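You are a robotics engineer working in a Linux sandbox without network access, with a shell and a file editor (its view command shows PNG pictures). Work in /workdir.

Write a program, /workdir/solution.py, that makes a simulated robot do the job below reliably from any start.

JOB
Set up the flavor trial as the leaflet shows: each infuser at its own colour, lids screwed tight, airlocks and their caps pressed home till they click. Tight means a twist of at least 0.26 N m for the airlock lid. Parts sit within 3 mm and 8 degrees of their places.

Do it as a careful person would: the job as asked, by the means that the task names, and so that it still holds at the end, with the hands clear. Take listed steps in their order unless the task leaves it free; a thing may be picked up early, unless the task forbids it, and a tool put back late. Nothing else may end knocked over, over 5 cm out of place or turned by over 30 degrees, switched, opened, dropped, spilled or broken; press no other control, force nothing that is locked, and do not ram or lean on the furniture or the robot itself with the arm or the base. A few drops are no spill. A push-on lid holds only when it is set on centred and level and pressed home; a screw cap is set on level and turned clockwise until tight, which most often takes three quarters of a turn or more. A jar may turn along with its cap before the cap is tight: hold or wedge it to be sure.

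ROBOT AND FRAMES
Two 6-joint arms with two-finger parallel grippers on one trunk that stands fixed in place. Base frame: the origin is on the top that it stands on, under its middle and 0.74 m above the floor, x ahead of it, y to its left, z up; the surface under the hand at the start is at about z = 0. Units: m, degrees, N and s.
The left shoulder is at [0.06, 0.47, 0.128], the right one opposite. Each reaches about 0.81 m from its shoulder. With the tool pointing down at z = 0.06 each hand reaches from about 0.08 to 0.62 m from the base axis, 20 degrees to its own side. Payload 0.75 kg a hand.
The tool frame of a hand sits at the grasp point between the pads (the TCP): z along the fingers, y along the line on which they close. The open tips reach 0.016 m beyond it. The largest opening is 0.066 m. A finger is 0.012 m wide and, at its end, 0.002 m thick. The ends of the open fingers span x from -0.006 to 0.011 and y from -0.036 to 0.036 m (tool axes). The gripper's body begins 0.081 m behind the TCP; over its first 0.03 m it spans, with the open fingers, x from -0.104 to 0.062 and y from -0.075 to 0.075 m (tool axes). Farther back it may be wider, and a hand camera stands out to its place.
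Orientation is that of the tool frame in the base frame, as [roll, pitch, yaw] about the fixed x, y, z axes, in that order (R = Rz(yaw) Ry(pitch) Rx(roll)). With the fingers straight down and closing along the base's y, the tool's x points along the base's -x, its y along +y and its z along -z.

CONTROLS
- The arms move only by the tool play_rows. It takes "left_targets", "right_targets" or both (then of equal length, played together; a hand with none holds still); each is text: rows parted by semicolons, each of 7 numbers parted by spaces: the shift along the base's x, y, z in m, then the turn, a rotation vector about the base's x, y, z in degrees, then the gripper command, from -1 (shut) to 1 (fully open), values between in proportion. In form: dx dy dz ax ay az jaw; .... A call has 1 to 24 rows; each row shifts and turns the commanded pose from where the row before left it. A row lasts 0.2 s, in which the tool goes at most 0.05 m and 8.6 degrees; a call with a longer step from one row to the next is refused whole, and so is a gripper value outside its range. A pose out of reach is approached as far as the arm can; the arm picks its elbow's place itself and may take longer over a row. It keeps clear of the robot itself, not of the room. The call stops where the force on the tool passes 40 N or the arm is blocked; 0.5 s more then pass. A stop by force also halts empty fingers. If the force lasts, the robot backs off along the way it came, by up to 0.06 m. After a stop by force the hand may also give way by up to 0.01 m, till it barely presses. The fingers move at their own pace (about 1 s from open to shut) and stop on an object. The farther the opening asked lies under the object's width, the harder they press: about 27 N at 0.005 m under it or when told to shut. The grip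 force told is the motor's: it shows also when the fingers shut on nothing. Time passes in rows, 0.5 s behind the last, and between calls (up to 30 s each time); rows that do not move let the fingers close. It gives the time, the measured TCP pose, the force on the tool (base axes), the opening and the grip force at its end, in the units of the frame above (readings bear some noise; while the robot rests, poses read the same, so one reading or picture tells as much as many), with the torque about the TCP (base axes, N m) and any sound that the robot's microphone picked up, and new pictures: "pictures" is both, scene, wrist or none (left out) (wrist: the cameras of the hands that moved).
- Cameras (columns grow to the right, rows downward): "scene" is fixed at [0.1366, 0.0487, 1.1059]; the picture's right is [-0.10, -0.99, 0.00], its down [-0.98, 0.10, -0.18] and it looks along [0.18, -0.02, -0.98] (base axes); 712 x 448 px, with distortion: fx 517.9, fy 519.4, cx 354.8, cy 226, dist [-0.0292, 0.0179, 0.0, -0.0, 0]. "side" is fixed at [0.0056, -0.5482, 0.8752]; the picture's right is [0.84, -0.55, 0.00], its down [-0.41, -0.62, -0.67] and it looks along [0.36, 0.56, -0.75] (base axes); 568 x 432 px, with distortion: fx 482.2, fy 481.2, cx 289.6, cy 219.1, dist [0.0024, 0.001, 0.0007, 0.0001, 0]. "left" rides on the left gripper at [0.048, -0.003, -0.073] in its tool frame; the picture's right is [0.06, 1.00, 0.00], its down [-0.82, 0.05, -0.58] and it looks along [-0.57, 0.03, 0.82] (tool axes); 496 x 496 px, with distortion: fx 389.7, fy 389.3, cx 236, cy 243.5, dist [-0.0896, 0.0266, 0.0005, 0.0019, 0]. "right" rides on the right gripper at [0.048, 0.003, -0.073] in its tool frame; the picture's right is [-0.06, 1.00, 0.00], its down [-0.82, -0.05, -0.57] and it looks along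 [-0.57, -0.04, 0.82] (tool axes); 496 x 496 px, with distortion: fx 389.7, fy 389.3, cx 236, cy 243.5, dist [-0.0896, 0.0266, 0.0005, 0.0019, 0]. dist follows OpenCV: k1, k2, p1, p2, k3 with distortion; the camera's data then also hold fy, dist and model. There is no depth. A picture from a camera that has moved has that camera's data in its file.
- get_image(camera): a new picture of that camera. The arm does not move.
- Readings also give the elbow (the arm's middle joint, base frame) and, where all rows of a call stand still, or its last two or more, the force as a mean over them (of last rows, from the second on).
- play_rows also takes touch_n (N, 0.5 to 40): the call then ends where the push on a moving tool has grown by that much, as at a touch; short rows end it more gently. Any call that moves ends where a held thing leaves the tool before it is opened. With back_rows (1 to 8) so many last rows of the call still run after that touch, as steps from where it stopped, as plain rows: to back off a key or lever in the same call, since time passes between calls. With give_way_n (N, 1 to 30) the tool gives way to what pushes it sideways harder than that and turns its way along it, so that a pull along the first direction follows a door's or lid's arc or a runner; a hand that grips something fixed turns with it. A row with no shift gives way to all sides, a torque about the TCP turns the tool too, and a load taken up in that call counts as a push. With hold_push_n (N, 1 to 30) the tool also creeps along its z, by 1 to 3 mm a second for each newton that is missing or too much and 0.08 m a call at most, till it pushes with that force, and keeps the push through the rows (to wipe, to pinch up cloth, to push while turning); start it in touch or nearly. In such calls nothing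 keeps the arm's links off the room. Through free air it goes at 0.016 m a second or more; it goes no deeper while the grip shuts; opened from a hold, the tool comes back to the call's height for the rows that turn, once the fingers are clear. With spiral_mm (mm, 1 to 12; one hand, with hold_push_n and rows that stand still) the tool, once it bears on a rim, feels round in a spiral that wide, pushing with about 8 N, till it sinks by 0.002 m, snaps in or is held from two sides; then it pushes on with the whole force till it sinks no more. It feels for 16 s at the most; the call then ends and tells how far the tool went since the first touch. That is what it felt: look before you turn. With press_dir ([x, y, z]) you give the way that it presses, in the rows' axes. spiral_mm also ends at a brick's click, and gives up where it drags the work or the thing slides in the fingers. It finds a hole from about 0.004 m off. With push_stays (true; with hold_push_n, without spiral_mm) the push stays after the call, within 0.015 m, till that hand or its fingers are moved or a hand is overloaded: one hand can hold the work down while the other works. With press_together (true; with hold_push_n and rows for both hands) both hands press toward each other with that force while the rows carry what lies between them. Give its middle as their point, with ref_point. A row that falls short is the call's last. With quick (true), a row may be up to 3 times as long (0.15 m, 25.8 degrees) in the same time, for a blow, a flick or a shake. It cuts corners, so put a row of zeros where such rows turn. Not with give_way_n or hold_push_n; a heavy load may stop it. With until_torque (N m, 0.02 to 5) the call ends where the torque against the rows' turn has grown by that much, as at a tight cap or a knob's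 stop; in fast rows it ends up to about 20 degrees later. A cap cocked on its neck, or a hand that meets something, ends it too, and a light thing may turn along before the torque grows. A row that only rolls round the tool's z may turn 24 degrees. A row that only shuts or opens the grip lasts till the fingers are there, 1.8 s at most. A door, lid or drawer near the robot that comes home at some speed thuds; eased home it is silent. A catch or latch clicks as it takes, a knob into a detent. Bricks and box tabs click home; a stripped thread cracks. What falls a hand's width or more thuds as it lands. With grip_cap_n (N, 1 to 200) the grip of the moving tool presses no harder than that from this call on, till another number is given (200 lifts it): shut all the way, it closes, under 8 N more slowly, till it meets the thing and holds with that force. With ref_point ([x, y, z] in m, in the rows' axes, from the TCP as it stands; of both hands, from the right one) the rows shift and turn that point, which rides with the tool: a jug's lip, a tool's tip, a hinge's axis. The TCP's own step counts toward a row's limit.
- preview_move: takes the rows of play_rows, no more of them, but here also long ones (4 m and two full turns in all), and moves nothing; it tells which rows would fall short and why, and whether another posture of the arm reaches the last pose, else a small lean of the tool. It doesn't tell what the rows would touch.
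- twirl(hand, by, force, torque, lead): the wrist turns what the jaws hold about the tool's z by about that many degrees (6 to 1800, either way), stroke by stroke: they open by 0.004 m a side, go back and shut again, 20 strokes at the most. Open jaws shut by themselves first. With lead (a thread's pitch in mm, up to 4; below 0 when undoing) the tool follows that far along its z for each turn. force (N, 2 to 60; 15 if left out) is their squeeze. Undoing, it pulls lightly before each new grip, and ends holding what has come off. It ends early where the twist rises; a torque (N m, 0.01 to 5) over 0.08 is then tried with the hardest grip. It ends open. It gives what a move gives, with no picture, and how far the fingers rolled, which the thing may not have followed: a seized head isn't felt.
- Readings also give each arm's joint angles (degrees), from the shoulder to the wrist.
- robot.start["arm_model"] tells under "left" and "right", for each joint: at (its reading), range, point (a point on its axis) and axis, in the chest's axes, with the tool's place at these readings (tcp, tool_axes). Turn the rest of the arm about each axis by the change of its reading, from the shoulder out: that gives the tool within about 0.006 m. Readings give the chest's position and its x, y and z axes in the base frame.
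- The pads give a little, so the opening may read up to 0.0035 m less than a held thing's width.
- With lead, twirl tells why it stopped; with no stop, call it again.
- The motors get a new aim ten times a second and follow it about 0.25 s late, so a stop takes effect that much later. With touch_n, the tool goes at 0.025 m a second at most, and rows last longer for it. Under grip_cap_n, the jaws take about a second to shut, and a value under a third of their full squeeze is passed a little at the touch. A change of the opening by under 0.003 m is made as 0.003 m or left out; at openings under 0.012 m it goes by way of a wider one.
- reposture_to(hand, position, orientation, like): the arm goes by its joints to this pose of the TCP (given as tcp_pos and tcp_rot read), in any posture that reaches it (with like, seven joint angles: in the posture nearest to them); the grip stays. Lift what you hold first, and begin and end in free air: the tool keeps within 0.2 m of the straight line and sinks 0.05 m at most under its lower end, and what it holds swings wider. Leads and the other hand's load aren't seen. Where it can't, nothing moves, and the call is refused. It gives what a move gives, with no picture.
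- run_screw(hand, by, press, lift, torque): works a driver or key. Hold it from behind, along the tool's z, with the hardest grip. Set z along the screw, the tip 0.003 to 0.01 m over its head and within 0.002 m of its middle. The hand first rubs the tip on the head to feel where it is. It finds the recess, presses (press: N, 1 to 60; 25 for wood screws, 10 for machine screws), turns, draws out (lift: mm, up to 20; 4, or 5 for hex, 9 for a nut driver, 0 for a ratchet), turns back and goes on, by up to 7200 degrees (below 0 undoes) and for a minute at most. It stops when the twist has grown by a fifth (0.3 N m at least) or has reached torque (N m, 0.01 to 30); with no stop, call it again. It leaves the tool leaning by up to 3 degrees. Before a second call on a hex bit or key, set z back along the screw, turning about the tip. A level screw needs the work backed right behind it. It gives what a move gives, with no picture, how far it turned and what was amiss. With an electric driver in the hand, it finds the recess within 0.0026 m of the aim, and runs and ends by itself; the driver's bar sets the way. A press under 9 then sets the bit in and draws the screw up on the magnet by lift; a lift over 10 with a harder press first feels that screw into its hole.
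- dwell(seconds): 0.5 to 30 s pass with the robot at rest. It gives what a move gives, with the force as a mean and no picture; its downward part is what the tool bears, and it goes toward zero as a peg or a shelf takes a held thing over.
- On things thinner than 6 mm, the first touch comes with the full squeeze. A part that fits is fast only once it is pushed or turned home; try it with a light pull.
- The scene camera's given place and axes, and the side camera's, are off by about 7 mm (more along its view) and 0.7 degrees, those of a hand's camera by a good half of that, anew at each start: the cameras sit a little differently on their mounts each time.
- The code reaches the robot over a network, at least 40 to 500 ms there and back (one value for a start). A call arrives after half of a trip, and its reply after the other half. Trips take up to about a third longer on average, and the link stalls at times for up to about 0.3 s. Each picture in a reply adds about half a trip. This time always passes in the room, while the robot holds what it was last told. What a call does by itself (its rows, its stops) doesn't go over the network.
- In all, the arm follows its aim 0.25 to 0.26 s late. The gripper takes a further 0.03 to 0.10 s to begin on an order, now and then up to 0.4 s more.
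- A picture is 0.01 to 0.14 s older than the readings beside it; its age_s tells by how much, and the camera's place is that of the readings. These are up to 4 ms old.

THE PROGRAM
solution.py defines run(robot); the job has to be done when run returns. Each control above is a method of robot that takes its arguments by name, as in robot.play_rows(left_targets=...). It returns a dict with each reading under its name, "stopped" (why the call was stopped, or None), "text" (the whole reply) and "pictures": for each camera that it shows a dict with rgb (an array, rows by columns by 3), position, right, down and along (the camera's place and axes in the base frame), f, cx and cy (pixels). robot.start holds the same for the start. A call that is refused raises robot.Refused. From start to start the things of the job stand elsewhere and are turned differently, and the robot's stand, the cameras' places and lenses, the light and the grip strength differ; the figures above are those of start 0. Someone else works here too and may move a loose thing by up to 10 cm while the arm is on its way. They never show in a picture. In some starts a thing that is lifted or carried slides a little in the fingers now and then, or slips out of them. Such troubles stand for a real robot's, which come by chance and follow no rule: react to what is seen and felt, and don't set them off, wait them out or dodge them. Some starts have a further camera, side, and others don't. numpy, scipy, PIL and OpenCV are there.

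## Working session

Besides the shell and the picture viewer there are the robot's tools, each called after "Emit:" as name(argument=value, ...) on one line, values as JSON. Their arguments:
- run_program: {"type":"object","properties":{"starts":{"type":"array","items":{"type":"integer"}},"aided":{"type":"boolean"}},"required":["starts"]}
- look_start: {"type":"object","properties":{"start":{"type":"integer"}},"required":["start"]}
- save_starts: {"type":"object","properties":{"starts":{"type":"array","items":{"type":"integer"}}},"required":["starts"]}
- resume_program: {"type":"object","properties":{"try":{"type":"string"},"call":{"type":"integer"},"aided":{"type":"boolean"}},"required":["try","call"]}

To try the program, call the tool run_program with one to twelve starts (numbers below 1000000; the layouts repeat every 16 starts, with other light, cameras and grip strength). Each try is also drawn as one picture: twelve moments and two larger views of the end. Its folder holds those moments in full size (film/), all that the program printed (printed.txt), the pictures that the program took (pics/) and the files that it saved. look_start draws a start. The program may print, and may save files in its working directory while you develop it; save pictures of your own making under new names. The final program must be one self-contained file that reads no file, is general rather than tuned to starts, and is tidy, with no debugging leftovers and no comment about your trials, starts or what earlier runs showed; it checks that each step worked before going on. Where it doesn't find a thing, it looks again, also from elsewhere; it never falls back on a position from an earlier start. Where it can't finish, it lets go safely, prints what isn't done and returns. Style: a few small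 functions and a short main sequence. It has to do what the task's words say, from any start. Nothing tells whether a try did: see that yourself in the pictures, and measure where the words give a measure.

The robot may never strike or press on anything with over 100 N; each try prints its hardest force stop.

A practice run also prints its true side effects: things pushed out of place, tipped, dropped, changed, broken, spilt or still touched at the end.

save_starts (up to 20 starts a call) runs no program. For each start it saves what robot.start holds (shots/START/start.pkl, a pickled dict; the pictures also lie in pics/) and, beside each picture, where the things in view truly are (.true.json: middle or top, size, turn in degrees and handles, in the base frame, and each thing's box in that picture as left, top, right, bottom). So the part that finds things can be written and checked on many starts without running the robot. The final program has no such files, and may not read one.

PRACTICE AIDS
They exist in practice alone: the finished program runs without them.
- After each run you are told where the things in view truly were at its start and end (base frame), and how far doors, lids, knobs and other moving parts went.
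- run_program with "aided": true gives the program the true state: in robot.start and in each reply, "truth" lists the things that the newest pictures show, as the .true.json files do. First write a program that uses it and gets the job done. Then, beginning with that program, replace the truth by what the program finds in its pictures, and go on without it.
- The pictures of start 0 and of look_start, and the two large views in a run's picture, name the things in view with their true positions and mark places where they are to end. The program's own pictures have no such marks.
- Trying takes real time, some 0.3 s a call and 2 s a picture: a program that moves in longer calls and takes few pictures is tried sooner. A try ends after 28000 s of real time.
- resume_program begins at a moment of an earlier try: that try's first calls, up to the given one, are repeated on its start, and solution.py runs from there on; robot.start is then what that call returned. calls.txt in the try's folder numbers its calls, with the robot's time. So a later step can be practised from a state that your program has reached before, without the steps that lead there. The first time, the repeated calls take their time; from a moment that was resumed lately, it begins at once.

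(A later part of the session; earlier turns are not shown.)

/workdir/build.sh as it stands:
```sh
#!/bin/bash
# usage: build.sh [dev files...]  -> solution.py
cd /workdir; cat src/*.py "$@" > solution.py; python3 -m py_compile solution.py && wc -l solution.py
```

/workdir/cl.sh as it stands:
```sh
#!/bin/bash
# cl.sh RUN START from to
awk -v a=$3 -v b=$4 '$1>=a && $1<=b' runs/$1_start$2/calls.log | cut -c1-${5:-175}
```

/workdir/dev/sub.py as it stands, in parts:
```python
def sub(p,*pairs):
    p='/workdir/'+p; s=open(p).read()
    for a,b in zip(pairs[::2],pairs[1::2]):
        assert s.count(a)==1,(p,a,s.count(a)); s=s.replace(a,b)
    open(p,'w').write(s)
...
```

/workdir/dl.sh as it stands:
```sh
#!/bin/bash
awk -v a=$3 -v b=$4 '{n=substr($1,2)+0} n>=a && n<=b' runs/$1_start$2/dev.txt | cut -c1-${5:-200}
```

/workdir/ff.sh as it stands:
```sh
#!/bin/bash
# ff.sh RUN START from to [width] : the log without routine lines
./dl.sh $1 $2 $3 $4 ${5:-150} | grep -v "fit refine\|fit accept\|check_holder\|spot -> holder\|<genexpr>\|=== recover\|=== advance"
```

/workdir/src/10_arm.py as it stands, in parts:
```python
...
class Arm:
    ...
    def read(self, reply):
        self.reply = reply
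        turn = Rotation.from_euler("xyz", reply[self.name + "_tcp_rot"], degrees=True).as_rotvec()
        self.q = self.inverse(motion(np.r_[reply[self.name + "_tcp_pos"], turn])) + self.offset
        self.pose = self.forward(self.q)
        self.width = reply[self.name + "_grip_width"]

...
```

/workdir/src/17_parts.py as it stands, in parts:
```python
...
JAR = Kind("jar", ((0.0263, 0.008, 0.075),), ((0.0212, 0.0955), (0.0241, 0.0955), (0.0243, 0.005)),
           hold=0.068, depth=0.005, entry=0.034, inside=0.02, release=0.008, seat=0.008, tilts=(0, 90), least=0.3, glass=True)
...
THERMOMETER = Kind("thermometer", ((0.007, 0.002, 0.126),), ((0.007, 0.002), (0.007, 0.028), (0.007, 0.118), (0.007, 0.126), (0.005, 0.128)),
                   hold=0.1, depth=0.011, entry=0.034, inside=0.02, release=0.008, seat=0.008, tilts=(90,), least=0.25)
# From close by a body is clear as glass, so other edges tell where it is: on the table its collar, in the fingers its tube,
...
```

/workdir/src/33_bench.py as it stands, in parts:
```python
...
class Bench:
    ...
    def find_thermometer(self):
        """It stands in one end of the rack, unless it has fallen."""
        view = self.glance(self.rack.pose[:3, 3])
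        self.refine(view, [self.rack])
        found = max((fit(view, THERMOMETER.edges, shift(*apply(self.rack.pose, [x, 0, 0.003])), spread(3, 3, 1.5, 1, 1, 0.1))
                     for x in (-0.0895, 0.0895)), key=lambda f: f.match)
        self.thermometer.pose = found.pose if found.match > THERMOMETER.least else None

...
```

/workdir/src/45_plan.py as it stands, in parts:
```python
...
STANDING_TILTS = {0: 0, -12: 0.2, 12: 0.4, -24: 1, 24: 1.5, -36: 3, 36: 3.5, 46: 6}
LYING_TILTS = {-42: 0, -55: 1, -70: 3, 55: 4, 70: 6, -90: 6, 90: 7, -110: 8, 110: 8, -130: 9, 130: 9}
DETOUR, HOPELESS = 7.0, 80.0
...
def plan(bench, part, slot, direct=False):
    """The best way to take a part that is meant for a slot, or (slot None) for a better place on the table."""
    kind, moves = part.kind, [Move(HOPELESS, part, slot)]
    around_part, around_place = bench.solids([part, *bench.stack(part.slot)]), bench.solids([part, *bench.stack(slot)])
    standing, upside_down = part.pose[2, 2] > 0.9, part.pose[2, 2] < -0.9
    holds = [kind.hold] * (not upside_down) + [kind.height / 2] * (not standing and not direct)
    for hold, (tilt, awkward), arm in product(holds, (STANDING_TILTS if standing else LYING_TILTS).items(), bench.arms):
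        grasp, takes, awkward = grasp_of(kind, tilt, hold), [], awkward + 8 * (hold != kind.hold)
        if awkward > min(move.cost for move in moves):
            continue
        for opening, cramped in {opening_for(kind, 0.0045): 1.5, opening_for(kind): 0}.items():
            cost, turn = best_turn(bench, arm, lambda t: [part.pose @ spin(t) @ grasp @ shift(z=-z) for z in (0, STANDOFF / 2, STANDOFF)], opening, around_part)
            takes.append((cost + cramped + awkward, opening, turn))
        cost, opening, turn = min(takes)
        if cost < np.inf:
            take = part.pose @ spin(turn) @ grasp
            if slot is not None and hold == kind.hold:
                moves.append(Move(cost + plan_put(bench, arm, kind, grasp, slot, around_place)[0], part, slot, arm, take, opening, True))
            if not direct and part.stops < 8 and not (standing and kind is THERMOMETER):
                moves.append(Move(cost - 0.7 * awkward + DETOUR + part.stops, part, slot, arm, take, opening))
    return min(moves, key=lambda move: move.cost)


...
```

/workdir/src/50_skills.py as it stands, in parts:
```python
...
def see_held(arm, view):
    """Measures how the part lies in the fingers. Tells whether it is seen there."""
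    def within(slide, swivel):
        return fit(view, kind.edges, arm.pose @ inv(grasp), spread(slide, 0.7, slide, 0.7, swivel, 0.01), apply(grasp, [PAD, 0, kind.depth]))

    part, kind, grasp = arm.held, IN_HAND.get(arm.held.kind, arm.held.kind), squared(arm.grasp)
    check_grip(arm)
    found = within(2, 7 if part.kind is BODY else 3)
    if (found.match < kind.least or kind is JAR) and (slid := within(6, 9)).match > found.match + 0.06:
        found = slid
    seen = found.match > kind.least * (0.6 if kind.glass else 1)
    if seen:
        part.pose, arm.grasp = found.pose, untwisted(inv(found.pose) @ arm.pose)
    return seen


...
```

```bash
cd /workdir && python3 - <<'EOF'
exec(open('/workdir/dev/sub.py').read())
sub('src/17_parts.py','tilts=(90,), least=0.25)','tilts=(90,), least=0.35)')
sub('src/33_bench.py','found.pose if found.match > THERMOMETER.least else None','found.pose if found.match > 0.7 * THERMOMETER.least else None')
sub('src/50_skills.py','or kind is JAR) and','or kind in (JAR, THERMOMETER)) and')
sub('src/45_plan.py','''LYING_TILTS = {''','''THERMOMETER_TILTS = {24: 0, 12: 0.5, 36: 1, 46: 6}    # seen end on, it could swivel in the fingers unnoticed
LYING_TILTS = {''',
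'''    for hold, (tilt, awkward), arm in product(holds, (STANDING_TILTS if standing else LYING_TILTS).items(), bench.arms):''',
'''    tilts = LYING_TILTS if not standing else THERMOMETER_TILTS if kind is THERMOMETER else STANDING_TILTS
    for hold, (tilt, awkward), arm in product(holds, tilts.items(), bench.arms):''')
EOF
grep -n "MISHAP" runs/056_start2{08,09,10,14}/dev.txt | cut -c10-; n=$(grep -m1 "MISHAP" runs/056_start208/dev.txt | tr -d '[]' | cut -d' ' -f1); ./ff.sh 056 208 $((n-160)) $((n+40)) 190 | grep -v "twist" | head -80
```

```text
start208/dev.txt:316:[641] !!! MISHAP the lid does not go in
start208/dev.txt:328:[660] !!! MISHAP the lid is not where it was
start208/dev.txt:451:[863] !!! MISHAP the hand has met something
start209/dev.txt:487:[900] !!! MISHAP the airlock cap does not lie as it seemed
start210/dev.txt:294:[569] !!! MISHAP the lid sits askew
start214/dev.txt:83:[86] !!! MISHAP a part slipped out of the left hand
start214/dev.txt:565:[1032] !!! MISHAP the hand has met something
[482] reach_in -> [-1.  -0.3  0.1] F [ 2.  -1.   3.3] Mz 0.05 w 65.5 g 0
[492]   fit come_off_lid lid 0.65/0.95 moved [ 0.2 -0.7  2.1] tilt 1.0 | err [-0.9  1.9  1.3] tilt 0
[497]   fit check_seat lid 0.78/1.00 moved [-0.5 -0.5 -1.6] tilt 0.4 | err [-0.1  1.8  1.4] tilt 0
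[497]   fit check_seat lid 0.78/1.00 moved [-0.5 -0.6 -2.5] tilt 0.6 | err [-0.1  1.8  1.5] tilt 0
[500] reach_in -> [-0.5  1.2 -1.5] F [ 2.2 -0.2  3.5] Mz -0.10 w 65.9 g 0
[511]   fit come_off_lid lid 0.72/0.95 moved [-0.2 -0.3  1.9] tilt 0.6 | err [-0.4  3.2  1.2] tilt 0
[512] pick_up lid right slot 0 tilt 36 head 70 open 66 cost 6.8 turn True at [ 574. -140.   11.]
[518]   fit examine lid 0.66/1.00 moved [0.2 0.6 4.7] tilt 0.2
[523]   fit examine lid 0.61/1.00 moved [ 1.3 -1.1 -1.6] tilt 0.2
[523]   fit examine lid 0.40/1.00 moved [-0.   0.  -4.9] tilt 179.6
[524] reach_in -> [-1.8 -0.2 -0.6] F [-11.8  -5.8   1.8] Mz 0.06 w 65.9 g 0
[525] pick_up -> lid right slot 0 tilt 36 head 70 open 66 cost 5.1 turn True at [ 575.6 -140.5   14.1] F [-11.8  -5.9   1.6] Mz 0.07 w 55.9 g 18 grasp off [5.1 0.  8.6]
[528]   fit see_held lid 0.68/0.85 moved [-0.4  0.3 -0.4] tilt 1.4
[528]   fit see_place holder 0.01/0.02 moved [-0.7  0.4  0. ] tilt 0.0 | err [0.6 2.7 0. ] tilt 0
[528]   fit see_place infuser 0.61/0.67 moved [-1.1 -2.3 -0.8] tilt 0.7 | err [-1.3  0.4 -0.8] tilt 0
[536] lower -> None s(-3.2,1.3,0.1) s(0.4,-0.1,-2.5) s(0.7,-1.0,-1.5) s(-1.2,0.7,-4.2) 108(-1.3,0.3,-1.0|-2) 104(-0.9,1.2,3.0|3) 101(-0.1,2.2,5.8|8)
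[537]   fit see_held lid 0.68/0.85 moved [-0.4  0.2 -0. ] tilt 0.7
[539]   fit see_held lid 0.67/0.85 moved [-0.5  0.3 -0. ] tilt 2.1
[548] lower -> None s(0.9,-1.7,0.3) s(-0.9,2.5,8.5) s(1.1,-0.1,0.2) s(0.5,0.7,4.2) 108(-0.5,0.5,1.3|3) 104(-0.4,0.9,2.5|3) 101(0.1,1.7,5.3|7) 97(0.7,1.6,7.8|4)
[549]   fit see_held lid 0.67/0.85 moved [-0.4  0.2  0.1] tilt 2.2
[551]   fit see_held lid 0.67/0.85 moved [-0.4  0.2  0.1] tilt 3.8
[560] lower -> None s(2.6,-1.3,2.8) s(-1.4,0.7,4.8) s(-0.0,-0.1,4.6) s(0.3,0.0,3.0) 108(-0.9,-0.3,0.4|1) 104(-0.7,0.1,2.2|4) 101(-0.7,1.0,2.6|7) 97(0.0,1.5,5.4|8)
[561]   fit see_held lid 0.59/0.83 moved [-0.5  0.1  0.2] tilt 3.5
[563]   fit see_held lid 0.65/0.83 moved [-0.5  0.3  0.2] tilt 5.5
[571] lower -> None s(1.0,-0.3,3.9) s(-0.8,-0.1,2.4) s(-0.0,0.4,2.0) s(0.5,-0.0,1.6) 108(0.1,0.4,3.4|5) 104(-0.2,0.2,3.2|3) 101(-1.0,0.7,6.2|3)
[572]   fit see_held lid 0.56/0.83 moved [-0.5  0.1  0. ] tilt 0.1
[574]   fit see_held lid 0.59/0.83 moved [-0.5  0.1  0. ] tilt 1.0
[583] lower -> None s(2.2,-1.2,3.6) s(1.2,-0.4,5.6) s(1.7,-0.6,3.7) s(0.5,-0.7,1.8) 108(0.3,0.0,1.8|3) 104(0.1,0.6,2.0|4) 101(0.5,1.5,4.6|6) 97(0.5,1.8,6.5|7)
[584]   fit see_held lid 0.54/0.83 moved [-0.2  0.7  0. ] tilt 4.0
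[586]   fit see_held lid 0.56/0.83 moved [-0.4  0.6  0.1] tilt 6.1
[594] lower -> None s(3.9,-2.4,3.3) s(-1.4,2.1,6.4) s(0.5,0.2,2.3) s(0.6,-0.3,1.2) 108(-0.1,0.0,1.5|4) 104(0.2,0.4,2.9|4) 101(0.4,1.4,6.6|6)
[595]   fit see_held lid 0.57/0.83 moved [-0.4  0.1 -0. ] tilt 0.6
[597]   fit see_held lid 0.59/0.83 moved [-0.6  0.2  0. ] tilt 2.4
[605] lower -> None s(0.6,-0.6,2.6) s(-0.5,0.7,4.5) s(0.2,-1.0,1.6) s(1.0,0.1,2.2) 108(0.1,0.1,0.6|3) 104(-0.1,0.5,3.0|5) 101(0.3,1.2,6.6|6)
[606]   fit see_held lid 0.59/0.83 moved [-0.6  0.2  0. ] tilt 0.8
[608]   fit see_held lid 0.63/0.83 moved [-0.6  0.1  0. ] tilt 1.8
[616] lower -> None s(3.2,-2.0,3.9) s(-0.6,1.5,4.4) s(-0.4,-0.2,1.4) s(0.6,-0.3,2.3) 108(-0.6,0.3,1.5|4) 104(-0.3,0.8,2.8|5) 101(-0.1,1.8,6.1|7)
[617]   fit see_held lid 0.63/0.82 moved [-0.4  0.2  0. ] tilt 0.3
[619]   fit see_held lid 0.66/0.82 moved [-0.5  0.2  0. ] tilt 2.8
[627] lower -> None s(0.8,-0.8,1.7) s(-0.2,-0.2,3.2) s(-0.5,1.3,5.7) s(0.9,-0.1,2.0) 108(-0.7,-0.2,0.7|4) 104(-0.0,0.2,3.2|4) 101(-0.2,0.5,6.2|6)
[628]   fit see_held lid 0.65/0.76 moved [-0.4  0.4 -0. ] tilt 0.7
[630]   fit see_held lid 0.64/0.76 moved [-0.4  0.3  0. ] tilt 2.0
[638] lower -> None s(2.4,-1.6,4.4) s(0.1,0.3,4.0) s(0.7,0.1,3.6) s(0.5,0.2,3.0) 108(-0.2,-0.4,0.0|4) 104(0.3,0.3,2.0|5) 101(0.6,0.7,5.7|6)
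[639]   fit see_held lid 0.63/0.76 moved [-0.4  0.3 -0. ] tilt 0.9
[641]   fit see_held lid 0.60/0.76 moved [-0.5  0.1  0. ] tilt 1.7
[641] !!! MISHAP the lid does not go in
[641] set_down lid
[644]   fit see_held lid 0.61/0.77 moved [-0.7  0.1 -0.1] tilt 0.3
[656] pick_up lid left slot 0 tilt 0 head 40 open 66 cost 1.2 turn True at [100. 140.  11.]
[660]   fit examine lid 0.17/0.97 moved [25.6 -3.6  0.5] tilt 0.0
[660]   fit examine lid 0.10/1.00 moved [4.4 5.1 0.9] tilt 17.1
[660] !!! MISHAP the lid is not where it was
[667] spot -> lid 0.98 [38. 82.]
[667] spot -> lid 0.60 [33.7 53.2] fallen
[671]   fit inspect lid 0.72/1.00 moved [-0.1  0.1  0.2] tilt 0.0
[671] pick_up lid left slot 0 tilt -24 head 50 open 66 cost 2.8 turn True at [35.  77.3 12.2]
[674]   fit examine lid 0.86/1.00 moved [ 2.6  2.3 -1.1] tilt 0.1
[677]   fit examine lid 0.84/1.00 moved [-0.2  0.  -0.6] tilt 0.2
[677]   fit examine lid 0.46/1.00 moved [ 0.  -0.  -4.8] tilt 179.8
[678] reach_in -> [-2.2  2.1 -0.5] F [ 0.1 11.3  6.6] Mz 0.11 w 65.9 g 0
[679] pick_up -> lid left slot 0 tilt -24 head 50 open 66 cost 1.6 turn True at [37.4 79.7 10.4] F [0.6 7.9 3.5] Mz 0.02 w 55.9 g 18 grasp off [2.9 0.  8. ]
```

```bash
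cd /workdir && ./ff.sh 056 210 535 600 200 | grep -v twist | head -40; ./cl.sh 056 210 560 570 200; ./ff.sh 056 208 850 875 200;  ./ff.sh 056 209 890 912 200
```

```text
[537] lower -> None s(-3.5,1.7,-4.4) s(-0.2,-1.4,-0.8) s(-0.6,0.4,-1.9) s(-0.5,0.7,2.0) 108(-1.5,0.5,-1.0|0) 104(-1.4,1.0,2.5|4) 101(-1.1,1.5,6.1|5)
[538]   fit see_held lid 0.61/0.85 moved [ 0.2 -0.1 -0. ] tilt 0.8 | err [ 1.9 -0.5 -0.3] tilt 1
[540]   fit see_held lid 0.61/0.85 moved [ 0.2 -0.1 -0. ] tilt 0.1 | err [ 2.2 -0.4 -0. ] tilt 0
[548] lower -> None s(2.1,-2.9,-5.6) s(0.4,0.7,4.7) s(0.1,-0.6,-5.7) s(0.0,-0.1,-1.5) 108(-1.3,-0.4,-0.5|2) 104(-1.2,0.5,2.7|4) 101(-1.0,0.6,6.2|5)
[549]   fit see_held lid 0.62/0.85 moved [ 0.2 -0.1 -0. ] tilt 1.2 | err [ 2.4 -0.7 -0.2] tilt 2
[551]   fit see_held lid 0.61/0.85 moved [ 0.2 -0.1  0. ] tilt 0.7 | err [ 1.6 -0.1 -1. ] tilt 1
[560] lower -> None s(3.2,-0.8,-2.5) s(0.7,-0.3,-4.6) s(-0.9,1.1,-3.6) s(0.3,0.1,-0.3) 108(-0.2,-0.1,-1.6|2) 104(-0.1,0.0,0.9|2) 101(0.0,0.6,3.3|2) 97(-0.2,0.6,5.6|4)
[561]   fit see_held lid 0.62/0.85 moved [ 0.2 -0.  -0. ] tilt 0.6 | err [ 2.6 -0.6 -0.3] tilt 1
[565]   fit come_off_lid lid 0.17/0.94 moved [-5.6 -1.2 -3.7] tilt 2.3 | err [-0.8 -6.9  0.3] tilt 24
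[567]   fit come_off_lid lid 0.14/0.94 moved [-2.2  1.1 -2.8] tilt 1.6 | err [-0.8 -3.3 -1.6] tilt 24
[569]   fit check_seat lid 0.19/1.00 moved [-4.9  6.5  5.7] tilt 3.9 | err [0.1 0.5 1.3] tilt 24
[569]   fit check_seat lid 0.62/1.00 moved [-2.5  5.7  3.9] tilt 24.2 | err [ 2.4 -0.3  0.5] tilt 24
[569] !!! MISHAP the lid sits askew
[575] pick_up lid left slot 0 tilt 0 head -50 open 66 cost 1.4 turn True at [332.4 111.7 109.5]
[579]   fit examine lid 0.77/1.00 moved [0.3 2.2 0.2] tilt 24.1 | err [2.8 1.9 0.7] tilt 24
[582]   fit examine lid 0.76/1.00 moved [-0.1 -0.3 -0.1] tilt 23.9 | err [2.7 1.6 0.6] tilt 24
[582]   fit examine lid 0.46/1.00 moved [ 1.1 -1.5 -4.3] tilt 156.2 | err [ 3.8  0.  -3.7] tilt 24
[583] reach_in -> [ 1.3 -0.   1.2] F [ 0.7 -0.6  4.2] Mz -0.04 w 66.0 g 0
[584] pick_up -> lid left slot 0 tilt 0 head -50 open 66 cost 0.8 turn True at [332.7 113.6 109.6] F [0.5 1.5 3.2] Mz -0.06 w 55.4 g 18 grasp off [1.6 0.  6.5]
[587]   fit see_held lid 0.70/0.90 moved [-0.1 -0.1 -0.1] tilt 0.1 | err [3.9 1.  0.8] tilt 0
[587]   fit see_place holder 0.00/0.00 moved [0. 0. 0.] tilt 0.0 | err [2.9 1.5 0. ] tilt 0
[587]   fit see_place infuser 0.75/0.75 moved [ 1.  -0.6  0.3] tilt 0.3 | err [2.7 1.4 0.3] tilt 0
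[595] lower -> None s(1.3,-0.3,2.1) s(0.7,0.6,0.0) s(-0.2,-0.4,0.0) 108(-0.3,-0.3,-0.7|3) 104(-0.7,-0.3,-0.3|3) 101(-0.5,-0.3,-0.9|3) 97(-0.4,-0.7,0.1|7)
[596]   fit see_held lid 0.60/0.90 moved [-0.1  0.1  0. ] tilt 0.5 | err [ 3.3  1.7 -0.1] tilt 0
[600]   fit come_off_lid lid 0.61/0.94 moved [0.9 0.5 1.1] tilt 0.6 | err [2.5 0.9 0.1] tilt 0
560 r lower<feel_in [333.6 104.8 121.3] F [ 9.2 17.4  4. ] w 55.7 lid[333, 107, 113]/1/-71 inf[334, 107, 83]/0/110 jar[334, 106, 56]/0/62
562 r relax<let_go [333.8 105.  122.8] F [4.4 8.1 0.9] w 55.7 lid[333, 107, 115]/1/-71 inf[334, 106, 83]/0/110 jar[334, 106, 56]/0/62
563 r grip<let_go [333.4 104.7 122.6] F [-3.3 -6.2 -1.2] w 65.8 lid[330, 112, 109]/24/-69 inf[335, 106, 83]/0/110 jar[334, 106, 56]/0/62
564 r come_off_lid<let_go [333.  104.6 118.6] F [ 8.1 14.8  2.2] w 65.8 lid[330, 112, 109]/24/-69 inf[335, 106, 83]/0/110 jar[334, 106, 56]/0/62
566 r come_off_lid<let_go [329.6 105.9 115.8] F [ 8.1 15.   2.2] w 65.8 lid[330, 112, 109]/24/-69 inf[335, 106, 83]/0/110 jar[334, 106, 56]/0/62
568 r let_go<put_in [319.1  86.1 166.7] F [ 7.5 16.6  2.4] w 65.8 lid[330, 112, 109]/24/-69 inf[335, 106, 83]/0/110 jar[334, 106, 56]/0/62
570 r relax<free_hands [318.9  85.3 166.1] F [ 0.7  1.2 -1.8] w 65.8 lid[330, 112, 109]/24/-69 inf[335, 106, 83]/0/110 jar[334, 106, 56]/0/62
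[850]    press None [-0.2 -0.7  0.3] F [ 4.4 -4.   9.5] Mz -0.09 w 0.0 g 14
[851]    press 8 [-0.4 -0.5  0. ] F [ 3.2 -3.1 16.5] Mz -0.11 w 0.0 g 14
[852]    HEARD ['heard: snap']
[852]    press 13 [-0.2 -0.7 -0.9] F [ 1.7 -0.7 19. ] Mz 0.10 w 0.0 g 14
[854]    press 13 [-0.8 -0.5 22.6] F [-0.6  2.8 -5.3] Mz -0.03 w 0.0 g 14
[854] pick_up airlock body left slot 1 tilt -42 head -61 open 44 cost 4.8 turn True at [405.8 165.2  19.1]
[857]   fit examine body 0.52/1.00 moved [2.5 0.6 0.6] tilt 89.8 | err [1.2 3.8 1.7] tilt 90
[861]   fit examine body 0.55/1.00 moved [-0.6  0.1 -0.3] tilt 89.6 | err [0.7 4.  1.3] tilt 90
[861]   fit examine body 0.43/1.00 moved [0.2 0.9 0.3] tilt 90.8 | err [ 1.2 29.9  1.8] tilt 90
[863] !!! MISHAP the hand has met something
[869] pick_up airlock body left slot 1 tilt -70 head -80 open 44 cost 7.8 turn True at [407.7 166.   19.3]
[872]   fit examine body 0.51/1.00 moved [-0.1 -1.6  0.5] tilt 89.8 | err [0.6 2.4 1.8] tilt 90
[896]   fit examine cap 0.61/1.00 moved [2.1 1.2 0.8] tilt 0.1
[900]   fit examine cap 0.12/1.00 moved [-6.1 -0.7 -0.6] tilt 0.1
[900]   fit examine cap 0.17/0.95 moved [-8.3 -3.   0.9] tilt 12.1
[900]   fit examine cap 0.09/1.00 moved [-1.  -1.2 -0.5] tilt 179.9
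[900] !!! MISHAP the airlock cap does not lie as it seemed
[907] spot -> airlock cap 0.97 [ 212. -116.]
[907] spot -> airlock cap 0.56 [ 220.2 -123.8] fallen
[911]   fit inspect cap 0.71/1.00 moved [-0.  -0.1  0.2] tilt 0.1
[911] pick_up airlock cap right slot 2 tilt 0 head 140 open 58 cost 1.2 turn True at [ 209.9 -114.1    6.4]
```

```bash
cd /workdir && ./build.sh dev/log.py
```

```text
1637 solution.py
```

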